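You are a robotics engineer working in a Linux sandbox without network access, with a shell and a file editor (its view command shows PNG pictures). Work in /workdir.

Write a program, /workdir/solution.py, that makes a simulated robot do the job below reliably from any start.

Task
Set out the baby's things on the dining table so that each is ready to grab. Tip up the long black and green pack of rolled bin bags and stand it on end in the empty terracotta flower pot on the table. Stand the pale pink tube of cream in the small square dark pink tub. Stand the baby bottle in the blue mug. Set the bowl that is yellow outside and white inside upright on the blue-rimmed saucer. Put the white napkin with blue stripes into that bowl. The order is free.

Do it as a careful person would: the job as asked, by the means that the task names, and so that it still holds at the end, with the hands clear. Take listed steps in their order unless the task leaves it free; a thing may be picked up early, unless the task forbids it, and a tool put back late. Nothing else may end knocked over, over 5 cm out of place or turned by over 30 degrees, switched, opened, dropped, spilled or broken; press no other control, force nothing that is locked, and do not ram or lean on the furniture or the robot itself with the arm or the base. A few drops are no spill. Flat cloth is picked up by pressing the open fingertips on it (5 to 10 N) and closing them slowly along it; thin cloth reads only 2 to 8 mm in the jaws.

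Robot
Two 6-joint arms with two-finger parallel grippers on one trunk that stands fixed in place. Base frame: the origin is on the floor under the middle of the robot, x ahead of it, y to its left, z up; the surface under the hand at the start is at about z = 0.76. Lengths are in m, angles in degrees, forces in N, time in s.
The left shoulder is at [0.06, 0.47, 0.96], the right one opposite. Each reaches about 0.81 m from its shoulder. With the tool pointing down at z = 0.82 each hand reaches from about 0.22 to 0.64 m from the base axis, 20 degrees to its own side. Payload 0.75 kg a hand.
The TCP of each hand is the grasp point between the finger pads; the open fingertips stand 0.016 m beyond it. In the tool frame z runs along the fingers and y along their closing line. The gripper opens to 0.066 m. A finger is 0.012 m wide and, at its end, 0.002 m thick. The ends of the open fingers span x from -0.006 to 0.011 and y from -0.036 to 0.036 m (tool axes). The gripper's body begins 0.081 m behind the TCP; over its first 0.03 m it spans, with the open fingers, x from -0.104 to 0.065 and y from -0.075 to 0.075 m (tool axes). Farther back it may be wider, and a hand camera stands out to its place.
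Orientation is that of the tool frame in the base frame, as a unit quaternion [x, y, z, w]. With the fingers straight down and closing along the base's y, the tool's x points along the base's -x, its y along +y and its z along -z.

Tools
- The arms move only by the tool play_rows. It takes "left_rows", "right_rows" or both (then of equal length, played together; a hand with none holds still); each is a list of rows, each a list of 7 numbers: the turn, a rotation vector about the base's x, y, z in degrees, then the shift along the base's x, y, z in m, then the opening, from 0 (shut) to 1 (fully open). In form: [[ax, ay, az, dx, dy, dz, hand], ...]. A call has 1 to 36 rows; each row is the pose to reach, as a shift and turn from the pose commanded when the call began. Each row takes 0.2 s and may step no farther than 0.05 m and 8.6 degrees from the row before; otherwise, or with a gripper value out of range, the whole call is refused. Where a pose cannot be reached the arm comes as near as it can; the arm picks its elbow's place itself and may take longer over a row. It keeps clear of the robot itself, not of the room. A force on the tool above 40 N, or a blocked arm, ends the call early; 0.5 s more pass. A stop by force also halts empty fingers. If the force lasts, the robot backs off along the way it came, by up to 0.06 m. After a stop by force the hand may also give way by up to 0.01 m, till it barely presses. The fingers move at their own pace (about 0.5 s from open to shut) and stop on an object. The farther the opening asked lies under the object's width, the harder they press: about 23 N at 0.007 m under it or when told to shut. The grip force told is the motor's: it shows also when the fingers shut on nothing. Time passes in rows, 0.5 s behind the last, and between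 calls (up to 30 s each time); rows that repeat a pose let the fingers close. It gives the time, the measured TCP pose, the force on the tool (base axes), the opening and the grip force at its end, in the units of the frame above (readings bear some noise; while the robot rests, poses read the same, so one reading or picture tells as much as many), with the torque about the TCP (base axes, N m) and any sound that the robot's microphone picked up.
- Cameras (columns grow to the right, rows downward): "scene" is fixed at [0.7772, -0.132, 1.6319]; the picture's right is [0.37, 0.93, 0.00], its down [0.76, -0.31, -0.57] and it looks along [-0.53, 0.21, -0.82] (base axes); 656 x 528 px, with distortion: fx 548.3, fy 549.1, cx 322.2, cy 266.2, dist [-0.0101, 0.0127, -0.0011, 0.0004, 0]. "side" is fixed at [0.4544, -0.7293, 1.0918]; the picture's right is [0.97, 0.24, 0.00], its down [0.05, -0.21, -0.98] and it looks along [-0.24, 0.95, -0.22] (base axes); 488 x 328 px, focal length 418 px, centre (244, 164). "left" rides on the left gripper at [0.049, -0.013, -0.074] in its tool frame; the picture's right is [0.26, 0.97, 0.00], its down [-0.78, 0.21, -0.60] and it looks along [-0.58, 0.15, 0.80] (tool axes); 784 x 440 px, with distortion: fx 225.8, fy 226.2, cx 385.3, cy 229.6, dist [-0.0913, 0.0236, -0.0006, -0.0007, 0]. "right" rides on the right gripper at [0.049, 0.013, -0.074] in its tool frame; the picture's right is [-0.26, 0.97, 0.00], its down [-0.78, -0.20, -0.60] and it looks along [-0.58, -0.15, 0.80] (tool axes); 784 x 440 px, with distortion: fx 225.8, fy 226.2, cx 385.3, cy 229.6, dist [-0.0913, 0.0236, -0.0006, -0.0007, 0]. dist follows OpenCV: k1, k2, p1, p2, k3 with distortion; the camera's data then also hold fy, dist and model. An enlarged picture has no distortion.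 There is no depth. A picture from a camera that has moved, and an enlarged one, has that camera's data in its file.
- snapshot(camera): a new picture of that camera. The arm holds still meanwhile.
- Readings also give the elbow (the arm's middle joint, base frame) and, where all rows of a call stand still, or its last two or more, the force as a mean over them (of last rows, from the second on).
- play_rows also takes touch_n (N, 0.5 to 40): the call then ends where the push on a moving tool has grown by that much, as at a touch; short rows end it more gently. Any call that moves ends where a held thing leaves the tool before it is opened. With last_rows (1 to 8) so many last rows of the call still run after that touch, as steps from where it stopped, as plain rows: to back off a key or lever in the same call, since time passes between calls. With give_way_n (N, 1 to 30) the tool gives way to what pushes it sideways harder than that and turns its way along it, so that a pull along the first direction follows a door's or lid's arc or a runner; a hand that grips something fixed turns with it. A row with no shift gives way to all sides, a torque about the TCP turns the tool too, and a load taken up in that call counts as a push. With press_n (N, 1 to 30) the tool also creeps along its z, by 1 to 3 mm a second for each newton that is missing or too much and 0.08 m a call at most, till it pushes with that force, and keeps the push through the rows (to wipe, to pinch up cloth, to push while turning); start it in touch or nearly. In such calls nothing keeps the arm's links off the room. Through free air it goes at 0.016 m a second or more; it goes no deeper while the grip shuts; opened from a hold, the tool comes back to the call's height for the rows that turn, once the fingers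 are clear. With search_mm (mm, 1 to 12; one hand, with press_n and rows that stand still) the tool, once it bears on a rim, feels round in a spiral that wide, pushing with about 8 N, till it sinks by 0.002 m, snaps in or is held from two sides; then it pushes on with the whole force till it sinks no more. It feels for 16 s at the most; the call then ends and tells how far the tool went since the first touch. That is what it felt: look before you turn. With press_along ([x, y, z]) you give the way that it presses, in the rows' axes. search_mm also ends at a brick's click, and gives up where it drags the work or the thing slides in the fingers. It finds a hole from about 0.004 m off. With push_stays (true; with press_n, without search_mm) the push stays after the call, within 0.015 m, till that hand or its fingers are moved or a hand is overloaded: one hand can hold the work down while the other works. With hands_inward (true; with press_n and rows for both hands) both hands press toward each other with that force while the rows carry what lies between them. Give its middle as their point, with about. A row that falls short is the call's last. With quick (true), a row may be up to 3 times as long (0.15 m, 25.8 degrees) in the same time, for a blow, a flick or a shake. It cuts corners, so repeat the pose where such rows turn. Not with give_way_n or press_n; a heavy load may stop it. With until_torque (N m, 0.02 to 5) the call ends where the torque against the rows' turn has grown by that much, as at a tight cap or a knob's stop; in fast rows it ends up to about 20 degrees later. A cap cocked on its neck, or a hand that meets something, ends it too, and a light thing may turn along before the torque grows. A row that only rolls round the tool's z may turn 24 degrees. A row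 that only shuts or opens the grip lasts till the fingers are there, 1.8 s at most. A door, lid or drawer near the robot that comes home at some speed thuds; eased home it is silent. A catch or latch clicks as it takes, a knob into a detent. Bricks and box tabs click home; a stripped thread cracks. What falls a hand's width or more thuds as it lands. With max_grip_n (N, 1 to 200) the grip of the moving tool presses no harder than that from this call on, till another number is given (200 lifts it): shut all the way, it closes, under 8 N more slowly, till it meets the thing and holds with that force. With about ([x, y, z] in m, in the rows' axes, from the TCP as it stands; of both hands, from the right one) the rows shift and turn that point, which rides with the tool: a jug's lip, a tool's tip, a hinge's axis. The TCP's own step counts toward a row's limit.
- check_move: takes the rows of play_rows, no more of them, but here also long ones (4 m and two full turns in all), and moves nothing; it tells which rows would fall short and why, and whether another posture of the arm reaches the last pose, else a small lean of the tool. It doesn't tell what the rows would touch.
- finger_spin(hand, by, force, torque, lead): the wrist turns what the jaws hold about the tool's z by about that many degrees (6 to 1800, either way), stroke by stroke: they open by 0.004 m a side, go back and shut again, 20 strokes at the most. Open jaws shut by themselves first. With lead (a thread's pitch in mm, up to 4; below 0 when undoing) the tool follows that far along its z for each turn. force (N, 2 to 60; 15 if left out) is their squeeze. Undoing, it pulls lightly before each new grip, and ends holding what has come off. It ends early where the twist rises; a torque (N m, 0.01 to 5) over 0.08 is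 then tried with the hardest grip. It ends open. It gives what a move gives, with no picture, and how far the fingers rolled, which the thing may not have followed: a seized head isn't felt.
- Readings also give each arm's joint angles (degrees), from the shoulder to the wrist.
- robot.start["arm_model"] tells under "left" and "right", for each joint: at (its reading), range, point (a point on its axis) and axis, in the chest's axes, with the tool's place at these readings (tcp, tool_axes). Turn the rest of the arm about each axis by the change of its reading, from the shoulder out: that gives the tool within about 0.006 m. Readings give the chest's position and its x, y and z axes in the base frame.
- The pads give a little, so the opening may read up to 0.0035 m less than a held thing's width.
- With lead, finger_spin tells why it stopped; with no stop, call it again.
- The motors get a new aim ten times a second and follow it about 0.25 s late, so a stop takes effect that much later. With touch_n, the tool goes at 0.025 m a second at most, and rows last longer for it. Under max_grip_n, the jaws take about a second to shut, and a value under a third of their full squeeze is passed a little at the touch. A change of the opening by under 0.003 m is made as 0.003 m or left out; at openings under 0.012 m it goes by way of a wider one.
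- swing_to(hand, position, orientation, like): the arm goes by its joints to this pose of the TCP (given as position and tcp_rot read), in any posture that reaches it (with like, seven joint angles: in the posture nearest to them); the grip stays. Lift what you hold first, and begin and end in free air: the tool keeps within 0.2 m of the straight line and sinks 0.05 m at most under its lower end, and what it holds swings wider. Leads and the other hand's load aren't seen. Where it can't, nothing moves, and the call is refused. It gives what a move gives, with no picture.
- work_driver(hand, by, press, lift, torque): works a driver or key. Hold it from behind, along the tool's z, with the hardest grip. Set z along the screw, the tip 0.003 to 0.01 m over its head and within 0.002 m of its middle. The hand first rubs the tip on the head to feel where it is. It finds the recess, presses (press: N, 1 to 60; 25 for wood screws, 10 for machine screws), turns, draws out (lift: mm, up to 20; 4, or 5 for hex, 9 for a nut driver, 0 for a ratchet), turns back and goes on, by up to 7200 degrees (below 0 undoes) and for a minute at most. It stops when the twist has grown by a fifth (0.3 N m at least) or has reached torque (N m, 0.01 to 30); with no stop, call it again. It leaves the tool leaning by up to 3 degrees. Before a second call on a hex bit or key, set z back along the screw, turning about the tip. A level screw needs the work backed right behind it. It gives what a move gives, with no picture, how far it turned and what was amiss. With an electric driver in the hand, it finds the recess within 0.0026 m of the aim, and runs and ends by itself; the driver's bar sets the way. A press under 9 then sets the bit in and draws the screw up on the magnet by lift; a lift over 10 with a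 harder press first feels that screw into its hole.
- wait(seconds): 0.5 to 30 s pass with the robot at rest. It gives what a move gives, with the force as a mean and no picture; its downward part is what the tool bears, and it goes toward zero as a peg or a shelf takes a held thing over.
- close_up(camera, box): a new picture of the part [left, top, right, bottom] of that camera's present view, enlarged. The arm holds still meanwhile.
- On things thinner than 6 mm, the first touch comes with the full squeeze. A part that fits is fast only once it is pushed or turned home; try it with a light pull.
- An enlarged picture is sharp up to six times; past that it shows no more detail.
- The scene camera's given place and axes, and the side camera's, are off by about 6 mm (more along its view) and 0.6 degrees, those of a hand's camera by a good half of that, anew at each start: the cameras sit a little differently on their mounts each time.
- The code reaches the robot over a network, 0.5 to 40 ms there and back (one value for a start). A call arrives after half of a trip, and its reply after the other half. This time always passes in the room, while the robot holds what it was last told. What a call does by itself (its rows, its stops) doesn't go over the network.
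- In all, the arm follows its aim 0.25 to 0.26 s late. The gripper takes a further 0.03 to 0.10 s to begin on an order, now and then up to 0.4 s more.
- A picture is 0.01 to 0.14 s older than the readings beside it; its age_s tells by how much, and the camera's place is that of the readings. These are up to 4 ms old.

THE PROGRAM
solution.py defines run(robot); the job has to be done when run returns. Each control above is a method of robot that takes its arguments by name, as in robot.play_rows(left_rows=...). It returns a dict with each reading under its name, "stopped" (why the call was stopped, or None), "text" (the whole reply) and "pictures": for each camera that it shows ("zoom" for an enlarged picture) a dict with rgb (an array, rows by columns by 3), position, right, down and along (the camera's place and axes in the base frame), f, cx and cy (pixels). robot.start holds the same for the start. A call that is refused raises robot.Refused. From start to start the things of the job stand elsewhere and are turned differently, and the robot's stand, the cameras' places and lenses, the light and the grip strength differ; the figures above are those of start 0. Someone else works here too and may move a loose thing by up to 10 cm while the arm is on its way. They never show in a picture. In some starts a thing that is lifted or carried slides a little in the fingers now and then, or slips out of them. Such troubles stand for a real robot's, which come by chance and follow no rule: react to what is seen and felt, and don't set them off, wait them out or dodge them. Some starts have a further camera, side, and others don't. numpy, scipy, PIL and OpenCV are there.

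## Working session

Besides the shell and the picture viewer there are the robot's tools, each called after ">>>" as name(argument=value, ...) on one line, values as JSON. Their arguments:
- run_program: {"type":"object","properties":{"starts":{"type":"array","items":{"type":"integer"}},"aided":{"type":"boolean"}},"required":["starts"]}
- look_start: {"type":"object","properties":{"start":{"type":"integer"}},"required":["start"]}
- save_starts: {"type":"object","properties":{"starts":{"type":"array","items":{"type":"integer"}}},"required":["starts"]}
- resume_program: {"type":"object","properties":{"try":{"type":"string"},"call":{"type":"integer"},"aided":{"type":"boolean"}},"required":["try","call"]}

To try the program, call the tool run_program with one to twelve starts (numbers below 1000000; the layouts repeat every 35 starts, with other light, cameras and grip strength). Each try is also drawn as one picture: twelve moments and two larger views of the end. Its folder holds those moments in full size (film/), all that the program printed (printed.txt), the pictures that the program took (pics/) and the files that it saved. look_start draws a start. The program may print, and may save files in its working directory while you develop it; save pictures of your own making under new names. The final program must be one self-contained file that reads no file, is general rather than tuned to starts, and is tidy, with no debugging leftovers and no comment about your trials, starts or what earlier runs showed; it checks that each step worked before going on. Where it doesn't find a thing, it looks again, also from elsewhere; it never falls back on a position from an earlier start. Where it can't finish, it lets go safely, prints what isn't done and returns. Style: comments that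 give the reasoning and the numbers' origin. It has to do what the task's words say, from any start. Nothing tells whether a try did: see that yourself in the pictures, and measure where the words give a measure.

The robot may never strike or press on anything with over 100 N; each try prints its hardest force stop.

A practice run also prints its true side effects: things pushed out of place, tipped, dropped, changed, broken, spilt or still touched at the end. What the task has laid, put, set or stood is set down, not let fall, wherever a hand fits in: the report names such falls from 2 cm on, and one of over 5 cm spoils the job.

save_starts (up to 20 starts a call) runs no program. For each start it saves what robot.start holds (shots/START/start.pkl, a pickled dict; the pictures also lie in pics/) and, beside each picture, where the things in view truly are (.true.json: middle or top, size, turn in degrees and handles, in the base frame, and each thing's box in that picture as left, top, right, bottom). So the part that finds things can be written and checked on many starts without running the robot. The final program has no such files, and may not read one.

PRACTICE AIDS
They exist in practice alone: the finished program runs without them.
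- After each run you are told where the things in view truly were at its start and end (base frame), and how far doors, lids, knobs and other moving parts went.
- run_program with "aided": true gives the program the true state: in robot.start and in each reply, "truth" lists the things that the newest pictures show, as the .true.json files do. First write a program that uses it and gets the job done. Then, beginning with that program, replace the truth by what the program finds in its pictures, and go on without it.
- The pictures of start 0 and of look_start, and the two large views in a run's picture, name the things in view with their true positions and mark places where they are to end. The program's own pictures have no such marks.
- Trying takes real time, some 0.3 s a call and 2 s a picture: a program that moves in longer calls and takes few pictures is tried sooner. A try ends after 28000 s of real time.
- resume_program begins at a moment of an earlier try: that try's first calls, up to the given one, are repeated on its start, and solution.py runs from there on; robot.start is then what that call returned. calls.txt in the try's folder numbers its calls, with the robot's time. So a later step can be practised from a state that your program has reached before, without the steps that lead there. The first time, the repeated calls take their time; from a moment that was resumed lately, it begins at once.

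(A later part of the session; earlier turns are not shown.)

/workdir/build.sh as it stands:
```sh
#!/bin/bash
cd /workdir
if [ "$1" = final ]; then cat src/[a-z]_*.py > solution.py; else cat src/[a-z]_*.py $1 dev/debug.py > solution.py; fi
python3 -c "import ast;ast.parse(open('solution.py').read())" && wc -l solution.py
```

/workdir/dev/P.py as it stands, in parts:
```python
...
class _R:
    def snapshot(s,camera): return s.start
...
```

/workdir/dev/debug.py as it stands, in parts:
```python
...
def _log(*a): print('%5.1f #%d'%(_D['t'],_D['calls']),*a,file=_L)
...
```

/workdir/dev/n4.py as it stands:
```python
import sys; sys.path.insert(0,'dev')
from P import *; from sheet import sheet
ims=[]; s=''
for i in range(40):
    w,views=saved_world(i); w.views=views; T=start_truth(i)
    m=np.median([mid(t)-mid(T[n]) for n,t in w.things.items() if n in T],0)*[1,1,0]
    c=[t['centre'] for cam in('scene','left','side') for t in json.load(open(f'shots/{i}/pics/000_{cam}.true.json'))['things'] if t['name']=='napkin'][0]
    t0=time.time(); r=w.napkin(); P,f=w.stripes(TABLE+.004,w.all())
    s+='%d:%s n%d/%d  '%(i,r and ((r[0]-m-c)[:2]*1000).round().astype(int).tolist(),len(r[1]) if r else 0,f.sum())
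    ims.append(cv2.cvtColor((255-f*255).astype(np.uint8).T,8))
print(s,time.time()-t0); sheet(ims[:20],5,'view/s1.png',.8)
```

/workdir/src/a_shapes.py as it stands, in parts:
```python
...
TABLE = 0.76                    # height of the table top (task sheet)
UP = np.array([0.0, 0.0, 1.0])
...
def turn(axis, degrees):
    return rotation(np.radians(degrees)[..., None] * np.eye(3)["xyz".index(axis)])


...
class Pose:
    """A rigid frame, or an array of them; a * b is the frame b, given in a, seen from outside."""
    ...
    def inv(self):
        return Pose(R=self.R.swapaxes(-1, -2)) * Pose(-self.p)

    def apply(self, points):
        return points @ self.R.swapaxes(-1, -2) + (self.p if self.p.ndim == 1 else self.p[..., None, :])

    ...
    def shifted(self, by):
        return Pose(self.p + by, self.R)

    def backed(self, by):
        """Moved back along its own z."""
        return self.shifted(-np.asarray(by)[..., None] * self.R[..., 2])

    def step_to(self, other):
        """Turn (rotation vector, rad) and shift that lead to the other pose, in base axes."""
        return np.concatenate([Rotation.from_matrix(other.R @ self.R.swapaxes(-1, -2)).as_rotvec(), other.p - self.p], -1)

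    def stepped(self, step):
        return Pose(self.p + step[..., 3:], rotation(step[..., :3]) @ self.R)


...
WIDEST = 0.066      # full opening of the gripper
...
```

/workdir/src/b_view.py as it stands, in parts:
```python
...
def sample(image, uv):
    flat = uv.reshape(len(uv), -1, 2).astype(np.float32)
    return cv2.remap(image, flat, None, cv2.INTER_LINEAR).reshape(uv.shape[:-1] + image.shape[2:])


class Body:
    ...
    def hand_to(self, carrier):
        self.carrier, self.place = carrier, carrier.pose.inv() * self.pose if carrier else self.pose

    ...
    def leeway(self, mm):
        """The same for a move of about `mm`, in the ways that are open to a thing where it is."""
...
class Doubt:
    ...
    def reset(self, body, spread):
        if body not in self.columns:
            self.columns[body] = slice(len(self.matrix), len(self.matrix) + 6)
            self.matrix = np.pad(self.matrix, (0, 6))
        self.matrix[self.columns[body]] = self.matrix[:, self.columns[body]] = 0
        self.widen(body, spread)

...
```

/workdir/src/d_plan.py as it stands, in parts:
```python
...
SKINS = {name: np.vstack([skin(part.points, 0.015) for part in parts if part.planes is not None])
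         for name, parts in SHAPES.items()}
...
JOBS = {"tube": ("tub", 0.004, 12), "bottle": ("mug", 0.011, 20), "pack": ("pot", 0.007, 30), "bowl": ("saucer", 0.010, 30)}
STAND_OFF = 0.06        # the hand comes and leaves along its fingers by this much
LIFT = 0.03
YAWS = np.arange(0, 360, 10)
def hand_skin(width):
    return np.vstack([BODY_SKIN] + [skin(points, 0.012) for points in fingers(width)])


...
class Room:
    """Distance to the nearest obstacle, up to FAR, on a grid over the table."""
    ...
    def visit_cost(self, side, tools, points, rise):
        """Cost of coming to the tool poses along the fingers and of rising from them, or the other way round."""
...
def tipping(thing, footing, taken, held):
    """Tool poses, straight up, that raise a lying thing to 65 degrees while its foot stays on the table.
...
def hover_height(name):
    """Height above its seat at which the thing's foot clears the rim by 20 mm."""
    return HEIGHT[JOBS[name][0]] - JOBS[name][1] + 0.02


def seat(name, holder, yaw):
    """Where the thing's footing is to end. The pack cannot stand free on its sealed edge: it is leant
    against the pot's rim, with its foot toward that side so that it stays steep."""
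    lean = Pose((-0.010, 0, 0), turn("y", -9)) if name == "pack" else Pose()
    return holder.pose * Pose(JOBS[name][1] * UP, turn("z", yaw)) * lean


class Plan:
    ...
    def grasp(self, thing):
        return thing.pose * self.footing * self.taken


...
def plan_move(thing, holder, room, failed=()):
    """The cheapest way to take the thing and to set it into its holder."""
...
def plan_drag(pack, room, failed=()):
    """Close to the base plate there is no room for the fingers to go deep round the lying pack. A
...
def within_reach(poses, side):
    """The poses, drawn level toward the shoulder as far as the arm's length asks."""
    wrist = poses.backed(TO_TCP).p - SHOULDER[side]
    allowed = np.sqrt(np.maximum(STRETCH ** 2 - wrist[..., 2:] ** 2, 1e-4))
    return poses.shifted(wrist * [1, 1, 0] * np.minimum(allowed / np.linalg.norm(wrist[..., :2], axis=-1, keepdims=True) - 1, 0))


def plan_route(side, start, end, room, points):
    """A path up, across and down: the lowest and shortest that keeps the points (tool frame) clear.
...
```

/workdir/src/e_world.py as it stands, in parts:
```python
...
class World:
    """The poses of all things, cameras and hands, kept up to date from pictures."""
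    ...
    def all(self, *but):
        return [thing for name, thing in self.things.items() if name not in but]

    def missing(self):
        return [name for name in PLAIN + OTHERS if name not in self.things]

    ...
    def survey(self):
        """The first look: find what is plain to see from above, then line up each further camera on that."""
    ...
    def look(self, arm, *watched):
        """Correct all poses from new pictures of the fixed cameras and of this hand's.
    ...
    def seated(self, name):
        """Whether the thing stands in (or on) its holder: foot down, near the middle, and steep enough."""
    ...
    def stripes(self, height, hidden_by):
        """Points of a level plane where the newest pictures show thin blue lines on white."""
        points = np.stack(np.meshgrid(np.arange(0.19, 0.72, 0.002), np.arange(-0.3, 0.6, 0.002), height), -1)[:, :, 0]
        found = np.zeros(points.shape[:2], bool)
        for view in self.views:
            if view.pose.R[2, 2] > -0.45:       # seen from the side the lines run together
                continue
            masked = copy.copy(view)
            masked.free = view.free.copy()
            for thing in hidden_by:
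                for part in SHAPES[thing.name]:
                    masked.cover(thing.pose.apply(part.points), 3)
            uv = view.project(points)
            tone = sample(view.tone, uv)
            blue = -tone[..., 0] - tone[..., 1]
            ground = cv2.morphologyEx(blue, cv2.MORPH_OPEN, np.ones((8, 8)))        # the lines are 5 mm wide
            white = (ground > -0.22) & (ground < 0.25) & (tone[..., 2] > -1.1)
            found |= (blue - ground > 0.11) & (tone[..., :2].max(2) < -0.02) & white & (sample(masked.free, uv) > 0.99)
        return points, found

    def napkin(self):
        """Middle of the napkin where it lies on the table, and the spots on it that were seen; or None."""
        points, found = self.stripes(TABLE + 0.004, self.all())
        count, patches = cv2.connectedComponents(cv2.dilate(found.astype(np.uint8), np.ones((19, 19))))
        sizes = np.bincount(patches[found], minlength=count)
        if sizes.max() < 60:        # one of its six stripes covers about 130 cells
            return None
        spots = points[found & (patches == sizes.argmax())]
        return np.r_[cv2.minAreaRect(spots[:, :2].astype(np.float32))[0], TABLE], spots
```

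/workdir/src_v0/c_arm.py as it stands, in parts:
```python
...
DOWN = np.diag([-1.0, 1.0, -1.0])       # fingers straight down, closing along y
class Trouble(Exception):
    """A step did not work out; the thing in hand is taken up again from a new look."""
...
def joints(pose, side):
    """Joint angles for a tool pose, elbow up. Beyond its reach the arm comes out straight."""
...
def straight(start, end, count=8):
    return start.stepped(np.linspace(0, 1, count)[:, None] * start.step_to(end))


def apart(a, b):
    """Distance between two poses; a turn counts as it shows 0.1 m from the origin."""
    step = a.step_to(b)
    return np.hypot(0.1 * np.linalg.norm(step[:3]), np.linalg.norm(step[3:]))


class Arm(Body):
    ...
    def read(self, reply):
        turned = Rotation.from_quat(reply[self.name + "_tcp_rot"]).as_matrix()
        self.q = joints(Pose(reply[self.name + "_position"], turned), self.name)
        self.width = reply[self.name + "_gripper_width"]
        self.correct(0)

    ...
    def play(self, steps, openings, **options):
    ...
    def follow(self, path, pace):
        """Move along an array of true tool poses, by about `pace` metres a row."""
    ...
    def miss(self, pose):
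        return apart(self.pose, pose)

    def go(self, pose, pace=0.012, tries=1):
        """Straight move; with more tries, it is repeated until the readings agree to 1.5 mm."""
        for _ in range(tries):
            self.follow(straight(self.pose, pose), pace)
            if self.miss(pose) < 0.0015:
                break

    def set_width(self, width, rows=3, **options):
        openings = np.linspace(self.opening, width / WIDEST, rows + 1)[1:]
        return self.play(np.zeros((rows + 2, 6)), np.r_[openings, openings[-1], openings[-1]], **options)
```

View /workdir/view/s1.png

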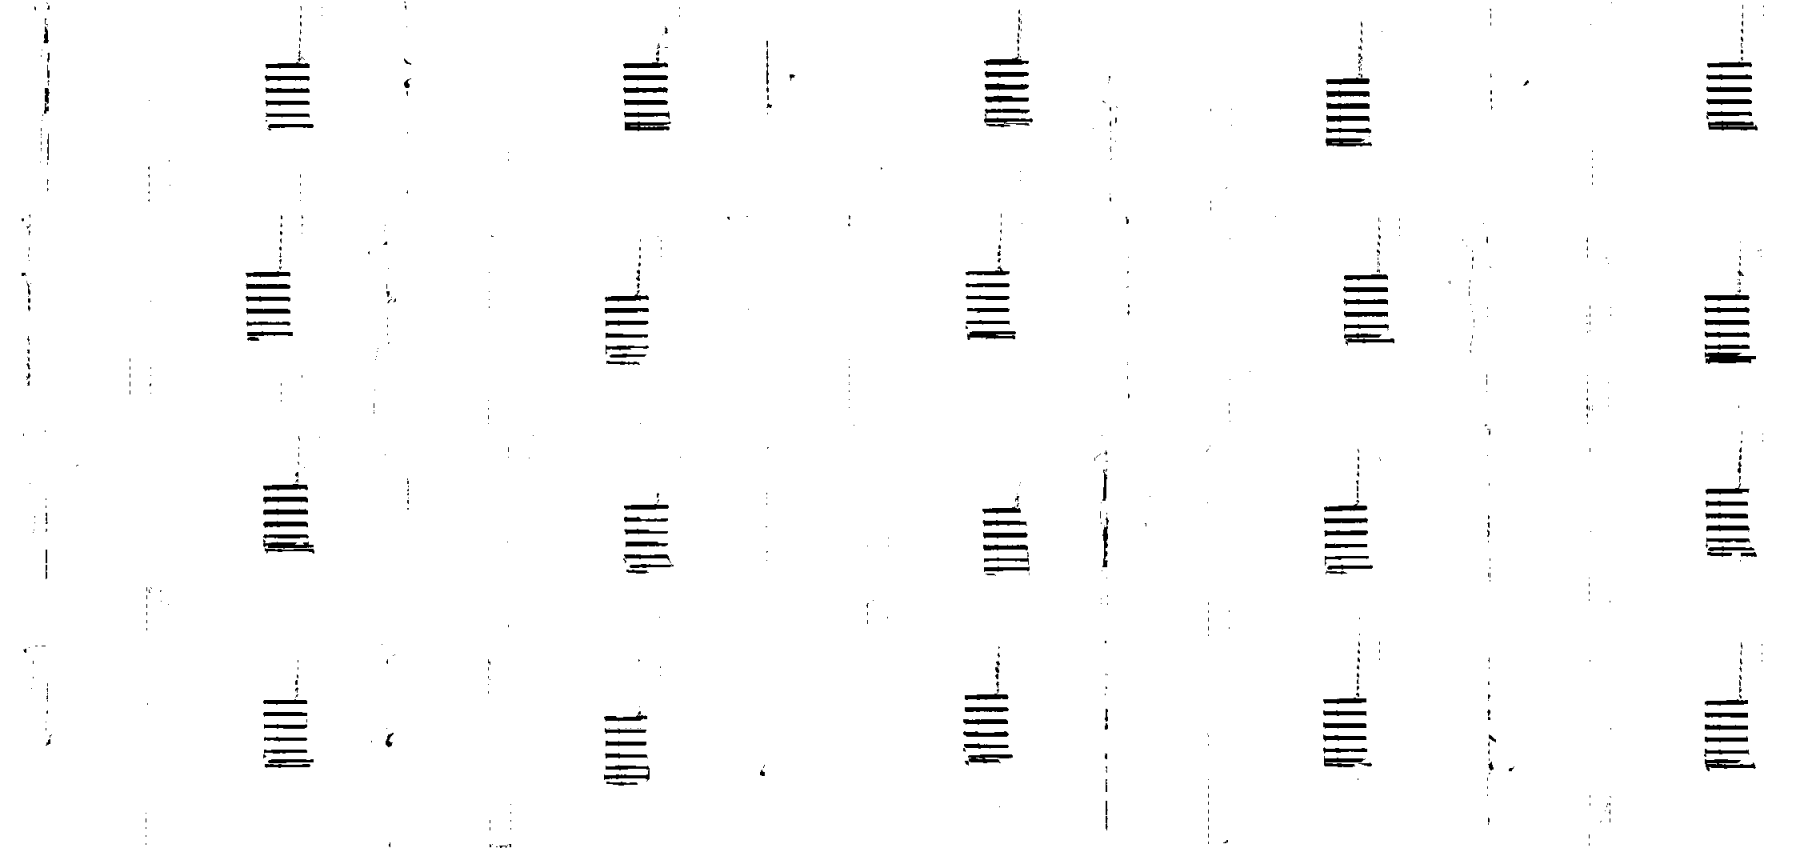

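```bash
cd /workdir && python3 - <<'EOF'
s=open('src/e_world.py').read()
a=s.index("            blue = -tone[..., 0]"); b=s.index("        return points, found")
s=s[:a]+'''            # A stripe is 5 mm wide and lowers both colour ratios; the tablecloth's green stitches only the first.
            ground = cv2.morphologyEx(tone[..., :2], cv2.MORPH_CLOSE, np.ones((8, 8)))
            white = (abs(ground - [0.04, 0.0]) < [0.12, 0.16]).all(2) & (tone[..., 2] > -1.1)
            line = white & (ground - tone[..., :2] > [0.07, 0.035]).all(2) & (tone[..., :2].max(2) < 0)
            line &= sample(masked.free, uv) > 0.99
            _, pieces, sizes, _ = cv2.connectedComponentsWithStats(line.astype(np.uint8))
            found |= line & (sizes[pieces, cv2.CC_STAT_AREA] >= 20)
'''+s[b:]
open('src/e_world.py','w').write(s)
EOF
python3 dev/n4.py
```

```text
0:[-5, -8] n1428/1478  1:[-6, -6] n1797/1877  2:[-11, -1] n1785/1819  3:[-4, -8] n1932/1932  4:[-4, -6] n1948/1972  5:[0, -6] n1554/1580  6:[-6, -11] n1134/1162  7:[-3, -2] n1423/1423  8:[-2, -1] n1741/1741  9:[-1, 0] n2025/2025  10:[-8, 1] n1858/1858  11:[-5, -9] n1283/1283  12:[-12, -6] n1569/1569  13:[-7, -10] n1237/1237  14:[-24, -13] n1625/1655  15:[-5, -1] n1456/1479  16:[-4, -8] n1426/1482  17:[-5, -8] n1614/1666  18:[-1, -9] n1654/1654  19:[5, -12] n1642/1675  20:[-1, -9] n1671/1734  21:[-5, -5] n1578/1578  22:[-3, -6] n1523/1523  23:[-2, -7] n1436/1481  24:[-3, -8] n1650/1650  25:[-5, -6] n1769/1897  26:[-2, -2] n1385/1385  27:[-8, -6] n1397/1397  28:[-3, -1] n1641/1641  29:[-8, -3] n1594/1594  30:[-12, -6] n1377/1417  31:[-1, -3] n1790/1818  32:[-5, -9] n1533/1533  33:[-13, -7] n1448/1448  34:[-10, 0] n1685/1685  35:[-31, -13] n1600/1600  36:[3, -11] n1755/1866  37:[-4, -5] n1721/1790  38:[-1, -5] n1627/1660  39:[-1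, -12] n1696/1696   0.1552870273590088
```

View /workdir/view/s1.png

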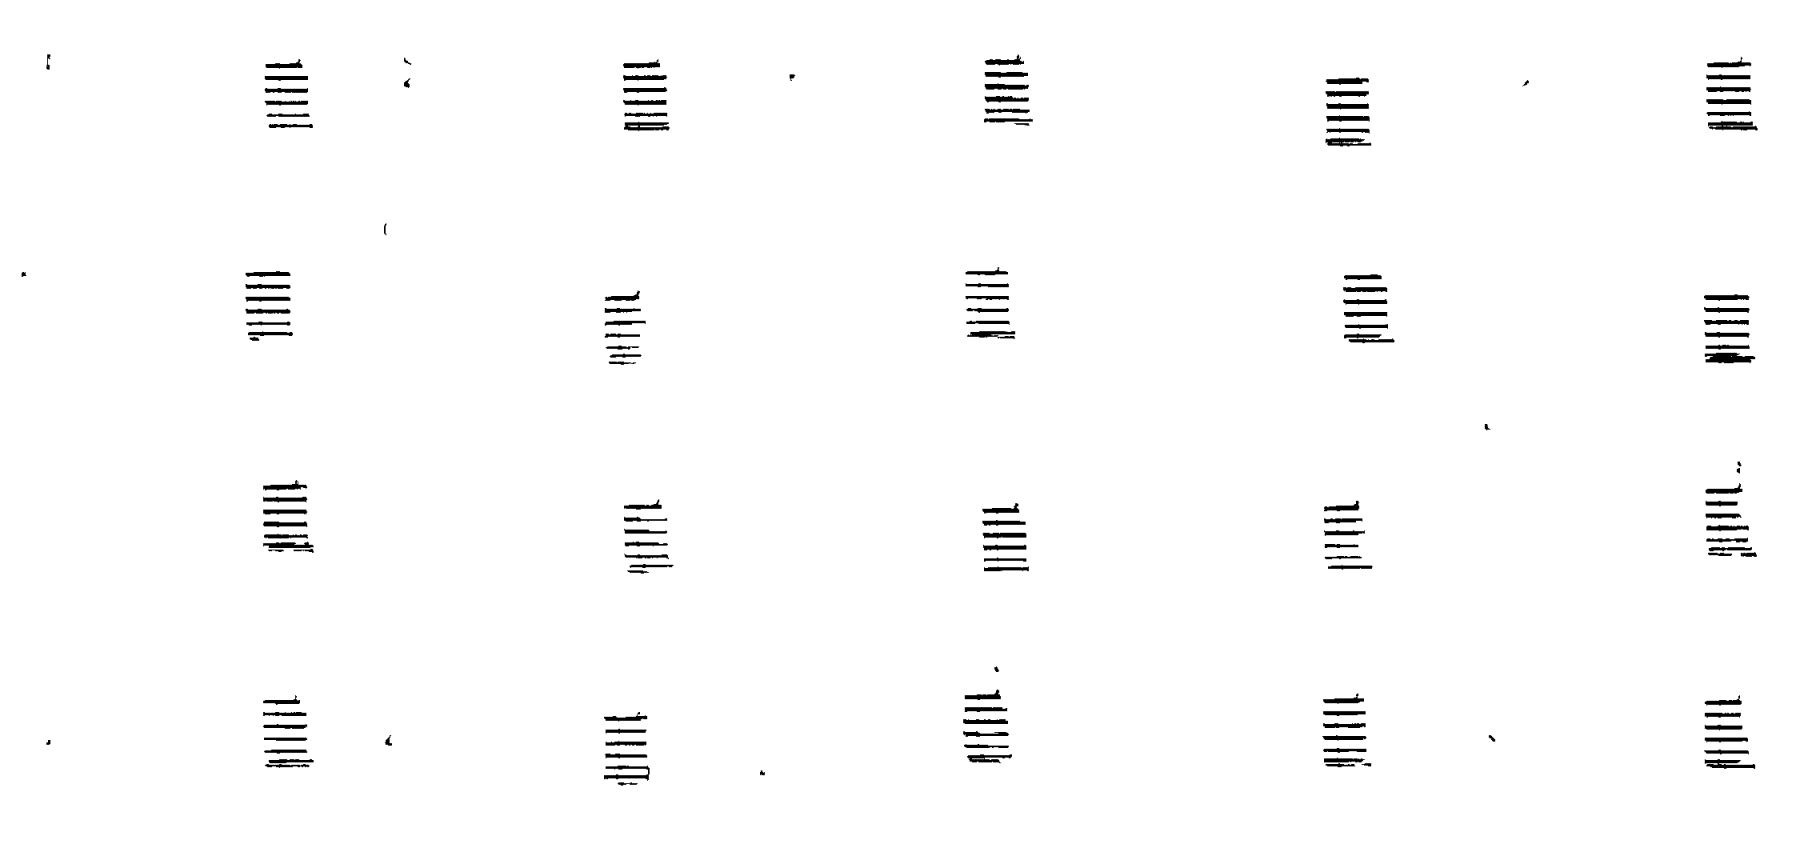

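```bash
cd /workdir && python3 - <<'EOF'
s=open('src/e_world.py').read()
a=s.index("    def napkin(self):")
s=s[:a]+'''    def napkin(self):
        """Points all over the napkin where it lies on the table; none if it is not seen there."""
        points, found = self.stripes(TABLE + 0.004, self.all())
        cloth = cv2.morphologyEx(found.astype(np.uint8), cv2.MORPH_CLOSE, np.ones((21, 21)))    # stripes are 31 mm apart
        count, patches = cv2.connectedComponents(cv2.morphologyEx(cloth, cv2.MORPH_OPEN, np.ones((7, 7))))
        sizes = np.bincount(patches[found & (patches > 0)], minlength=count)
        return points[(patches == sizes.argmax()) & (sizes.max() > 100)]        # one stripe covers about 130 cells
'''
open('src/e_world.py','w').write(s)
EOF
cat > src/f_job.py <<'EOF'


# ------------------------------------------------------------------ the job

# An idle hand waits over the base plate, out of the other arm's way and of the cameras' view of the table.
REST = {side: Pose((0.17, 0.32 * sign, 1.06), turn("z", -40 * sign) @ DOWN) for side, sign in (("left", 1), ("right", -1))}
# Places to look from for a thing that is not found; they are above anything on the table.
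LOOKOUTS = [(side, Pose((x, y, 1.04), turn("z", yaw) @ DOWN)) for side, x, y, yaw in (
    ("left", 0.19, 0.16, -10), ("right", 0.20, -0.12, 10), ("left", 0.33, 0.34, -20), ("right", 0.36, -0.05, 30))]
# What the opening reads with the thing in the fingers; shut on nothing it reads under 0.0005.
GRIP_WIDTH = {"tube": (0.015, 0.05), "bottle": (0.04, 0.059), "pack": (0.035, 0.058), "bowl": (0.0012, 0.02)}
LIGHT_GRIP = 9          # N: holds the pack's weight several times over, but lets it swing
TOO_TIGHT = 100         # a cost from which a move would touch something


def held_by(world, arm):
    return [thing for thing in world.all() if thing.carrier is arm]


def travel(world, arm, goal, hanging=np.zeros((0, 3))):
    """Take the hand, and what it holds, to a pose along a clear route."""
    load = held_by(world, arm)
    room = Room([thing for thing in world.all() if thing not in load])
    points = np.vstack([hand_skin(arm.width if load else max(arm.width, arm.opening * WIDEST)), hanging]
                       + [thing.place.apply(SKINS[thing.name]) for thing in load])
    arm.follow(plan_route(arm.name, arm.pose, goal, room, points)[1], 0.02 if load or len(hanging) else 0.03)


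def rest(world, arm):
    if arm.miss(REST[arm.name]) > 0.05:
        arm.opening = 1.0
        travel(world, arm, REST[arm.name])


def use(world, side):
    """The arm on that side, once the other one is out of its way."""
    rest(world, world.arms["right" if side == "left" else "left"])
    return world.arms[side]


def look_around(world, satisfied):
    for side, pose in LOOKOUTS:
        if not satisfied():
            arm = use(world, side)
            travel(world, arm, pose)
            world.look(arm)


def reach(world, thing, plan):
    """Bring the open hand round the thing, looking on the way. False if the plan no longer holds."""
    arm, planned, moves = use(world, plan.side), plan.grasp(thing), world.moves
    arm.opening = plan.width / WIDEST
    travel(world, arm, within_reach(planned.backed(STAND_OFF).shifted(LIFT * UP), arm.name))
    for distances in ([STAND_OFF], [STAND_OFF / 2], [0, 0, 0]):
        world.look(arm, thing.name)
        if world.moves > moves or apart(planned, plan.grasp(thing)) > 0.025:
            if distances[0] == 0:
                arm.go(arm.pose.backed(STAND_OFF / 2))
            return False
        arm.go(plan.grasp(thing).backed(distances[0]), tries=len(distances))
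    if arm.miss(plan.grasp(thing)) > 0.008:
        raise Trouble("the hand did not get to the " + thing.name)
    return True


def check_grip(arm, name):
    low, high = GRIP_WIDTH[name]
    if not low < arm.width < high:
        raise Trouble("the %s is not in the fingers" % name)


def draw_out(world, pack, plan, goal):
    """Slide the lying pack to where the fingers can get round it."""
    arm, planned = world.arms[plan.side], plan.grasp(pack)
    step = planned.step_to(goal)
    if reach(world, pack, plan):
        arm.set_width(0, max_grip_n=15)
        check_grip(arm, "pack")
        start = arm.pose
        arm.go(plan.grasp(pack).stepped(step).shifted(0.001 * UP), 0.006, tries=2)
        step = start.step_to(arm.pose) * [0, 0, 1, 1, 1, 0]
        pack.place = start.stepped(step) * start.inv() * pack.pose
        world.doubt.reset(pack, pack.leeway(8))
        arm.set_width(plan.width)
        arm.go(arm.pose.backed(STAND_OFF))
        world.look(arm, "pack")


def pick_up(world, name, failed):
    """Take the thing and lift it, or tip it up if it lies. Returns the arm and the plan."""
    drags = []
    for _ in range(7):
        thing, holder, room = world.things[name], world.things[JOBS[name][0]], Room(world.all(name))
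        plan = plan_move(thing, holder, room, failed)
        if name == "pack" and thing.lying and plan.cost > 25 and len(drags) < 3:
            drag, goal = plan_drag(thing, room)
            if drag.cost + 8 < plan.cost and apart(drag.grasp(thing), goal) > 0.005:
                drags.append(drag)
                draw_out(world, thing, drag, goal)
                continue
        if plan.cost > TOO_TIGHT:
            raise Trouble("there is no room to take the " + name)
        failed.append(plan)
        if reach(world, thing, plan):
            break
        failed.pop()
    else:
        raise Trouble("the %s does not stay in place" % name)
    arm, force = world.arms[plan.side], JOBS[name][2]
    tipped = thing.lying
    arm.set_width(0, max_grip_n=LIGHT_GRIP if tipped else force)
    check_grip(arm, name)
    plan.lift = (tipping(thing, thing.pose * plan.footing, plan.taken, plan.held) if tipped
                 else straight(arm.pose, arm.pose.shifted(LIFT * UP)))
    thing.hand_to(arm)
    world.doubt.reset(thing, thing.leeway(3))
    arm.follow(plan.lift, 0.01)
    if tipped:
        arm.go(plan.lift[-1])
        thing.place = (plan.footing * plan.held).inv()
        arm.set_width(0, rows=1, max_grip_n=force)
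    check_grip(arm, name)
    world.look(arm, name)
    return arm, plan


def set_down(world, name, arm, plan):
    """Carry the thing over its holder, line it up by eye, lower it and let go."""
    thing, holder, hover = world.things[name], world.things[JOBS[name][0]], hover_height(name)

    def goal(yaw, height=0.0):
        return (seat(name, holder, yaw) * (thing.place * plan.footing).inv()).shifted(height * UP)

    def off(yaw):
        return arm.miss(goal(yaw, (arm.pose.p - goal(yaw).p)[2]))

    yaw = None
    for _ in range(8):
        if yaw is None or off(yaw) > 0.025:
            cost = Room(world.all(name)).visit_cost(arm.name, goal(YAWS), hand_skin(plan.width), hover)
            if cost.min() > TOO_TIGHT:
                raise Trouble("the %s cannot be set down as it is held" % name)
            yaw = YAWS[np.argmin(cost + 0.5 * abs(joints(goal(YAWS), arm.name) - arm.q).max(1))]
            travel(world, arm, goal(yaw, hover))
        else:
            # In stages, so that a thing that did land on the rim is not pressed on it: over the rim, just inside.
            inside = off(yaw) < 0.005
            arm.go(goal(yaw, max(hover - 0.035, 0.01) if inside else hover - 0.008), 0.008, tries=2)
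        check_grip(arm, name)
        world.look(arm, name, holder.name)
        if off(yaw) < 0.006 and (arm.pose.p - goal(yaw).p)[2] < max(hover - 0.029, 0.016):
            break
    else:
        raise Trouble("the %s would not line up with the %s" % (name, holder.name))
    arm.go(goal(yaw, 0.004), 0.008)
    arm.go(goal(yaw, -0.003), 0.004)
    check_grip(arm, name)
    if (arm.pose.p - goal(yaw).p)[2] > 0.012:
        raise Trouble("the %s does not go down" % name)
    arm.set_width(plan.width)
    thing.hand_to(holder)
    world.doubt.reset(thing, thing.leeway(4))
    arm.go(arm.pose.backed(STAND_OFF))
    world.look(arm, name)


def run(robot):
    world = World(robot)
    for arm in world.arms.values():
        rest(world, arm)
    world.survey()
    look_around(world, lambda: not world.missing())
    for name in ["pack", "bowl"]:
        try:
            set_down(world, name, *pick_up(world, name, []))
            print(name, world.seated(name))
        except Trouble as trouble:
            print(trouble)
            return
EOF
cat > dev/x_nap.py <<'EOF'

_run0=run
def run(robot):
    global _W
    _init=World.__init__
    def init(s,r):
        global _W
        _W=s; _init(s,r)
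    World.__init__=init
    _run0(robot); world=_W; arm=world.arms['left']
    def tr(tag):
        for cam in('scene','side','left'):
            o=robot.snapshot(camera=cam); T=[t for t in o['truth'] if t['name']=='napkin']
            cv2.imwrite('n_%s_%s.jpg'%(tag,cam),o['pictures'][cam]['rgb'][...,::-1])
            if T and cam=='scene': _log('TRUTH',tag,{k:v for k,v in T[0].items() if k in('centre','corners','top_z','lies_open')},'w %.1f'%(arm.width*1000),arm.pose.p*1000)
    c=world.napkin().mean(0); room=Room(world.all())
    P=Pose(c*[1,1,0]+(TABLE+.03)*UP,turn('z',YAWS)@DOWN); cost=room.visit_cost('left',P,hand_skin(WIDEST),.1)+2*abs(P.R[:,1,1]); k=cost.argmin(); _log('nap',c,YAWS[k],cost[k])
    arm.opening=1.0
    travel(world,arm,P[k].shifted(.09*UP)); world.look(arm); c=world.napkin().mean(0); _log('nap',c*1000)
    p=Pose(c*[1,1,0]+(TABLE+.028)*UP,P[k].R); arm.go(p,tries=2)
    arm.play(np.zeros((10,6)),1.0,press_n=7); tr('0pressed')
    arm.play(np.zeros((24,6)),np.r_[np.linspace(1,0,21)[1:],0,0,0,0],press_n=7,max_grip_n=200); tr('1closed')
    arm.go(p.shifted(.1*UP)); tr('2up')
    arm.go(p.shifted(.22*UP)); tr('3up')
    b=world.things['bowl'].pose.p
    arm.go(Pose(b+.25*UP,p.R)); tr('4over')
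    arm.go(Pose(b+.14*UP,p.R)); tr('5down')
    arm.go(Pose(b+.06*UP,p.R)); tr('6down')
    arm.set_width(.04); arm.go(Pose(b+.16*UP,p.R)); tr('7out')
    rest(world,arm); tr('8rest')
EOF
./build.sh dev/x_nap.py
```

```text
1377 solution.py
```

>>> run_program(starts=[0], aided=true)

```text
start 0: the program ran to its end; ended at 184 s after 149 calls; force stops 0; side effects: none; picture: runs/010_start0/film.png
truly, at the start (base frame, m): roll of bin bags middle [0.229, 0.16, 0.786], turned -90.0 degrees; flower pot top [0.37, 0.16, 0.767], turned -90.0 degrees; hand cream tube middle [0.323, -0.073, 0.815], turned -96.0 degrees; pink caddy top [0.323, 0.027, 0.764], turned 118.0 degrees; baby bottle middle [0.28, -0.149, 0.842], turned 12.0 degrees; tea mug top [0.41, -0.138, 0.765], turned 89.0 degrees; breakfast bowl middle [0.536, 0.071, 0.793], turned -9.0 degrees; saucer middle [0.27, 0.35, 0.769], turned -90.0 degrees; napkin middle [0.431, 0.421, 0.762], its own corners [[0.347, 0.47, 0.76], [0.347, 0.47, 0.761], [0.346, 0.469, 0.761], [0.347, 0.47, 0.761]], 28% lying open; sponge caddy middle [0.323, 0.027, 0.792], turned 118.0 degrees; tea mug middle [0.41, -0.124, 0.805], turned 89.0 degrees; flower pot middle [0.37, 0.16, 0.814], turned -90.0 degrees
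truly, at the end (base frame, m): roll of bin bags middle [0.388, 0.171, 0.86], turned -134.0 degrees; flower pot top [0.371, 0.16, 0.767], turned -89.0 degrees; hand cream tube middle [0.323, -0.073, 0.815], turned -96.0 degrees; pink caddy top [0.323, 0.027, 0.764], turned 118.0 degrees; baby bottle middle [0.28, -0.149, 0.842], turned 12.0 degrees; tea mug top [0.41, -0.138, 0.765], turned 89.0 degrees; breakfast bowl middle [0.27, 0.349, 0.8], turned -72.0 degrees; saucer middle [0.27, 0.35, 0.769], turned -90.0 degrees; napkin middle [0.302, 0.328, 0.796], its own corners [[0.335, 0.408, 0.761], [0.331, 0.265, 0.76], [0.3, 0.354, 0.777], [0.236, 0.375, 0.791]], 25% lying open; flower pot middle [0.371, 0.16, 0.814], turned -89.0 degrees; charm magnet middle [0.22, 0.694, 1.023], turned 0.0 degrees; tissue middle [0.375, 0.545, 0.837], its own corners [[0.286, 0.588, 0.828], [0.296, 0.481, 0.837], [0.465, 0.503, 0.828], [0.455, 0.608, 0.836]], 84% lying open; charm magnet middle [0.275, 0.694, 1.042], turned 0.0 degrees; tea mug middle [0.41, -0.124, 0.805], turned 89.0 degrees; tissue box middle [0.375, 0.545, 0.794], turned -90.0 degrees; charm magnet middle [0.34, 0.694, 1.023], turned 0.0 degrees
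pack True
bowl True
```

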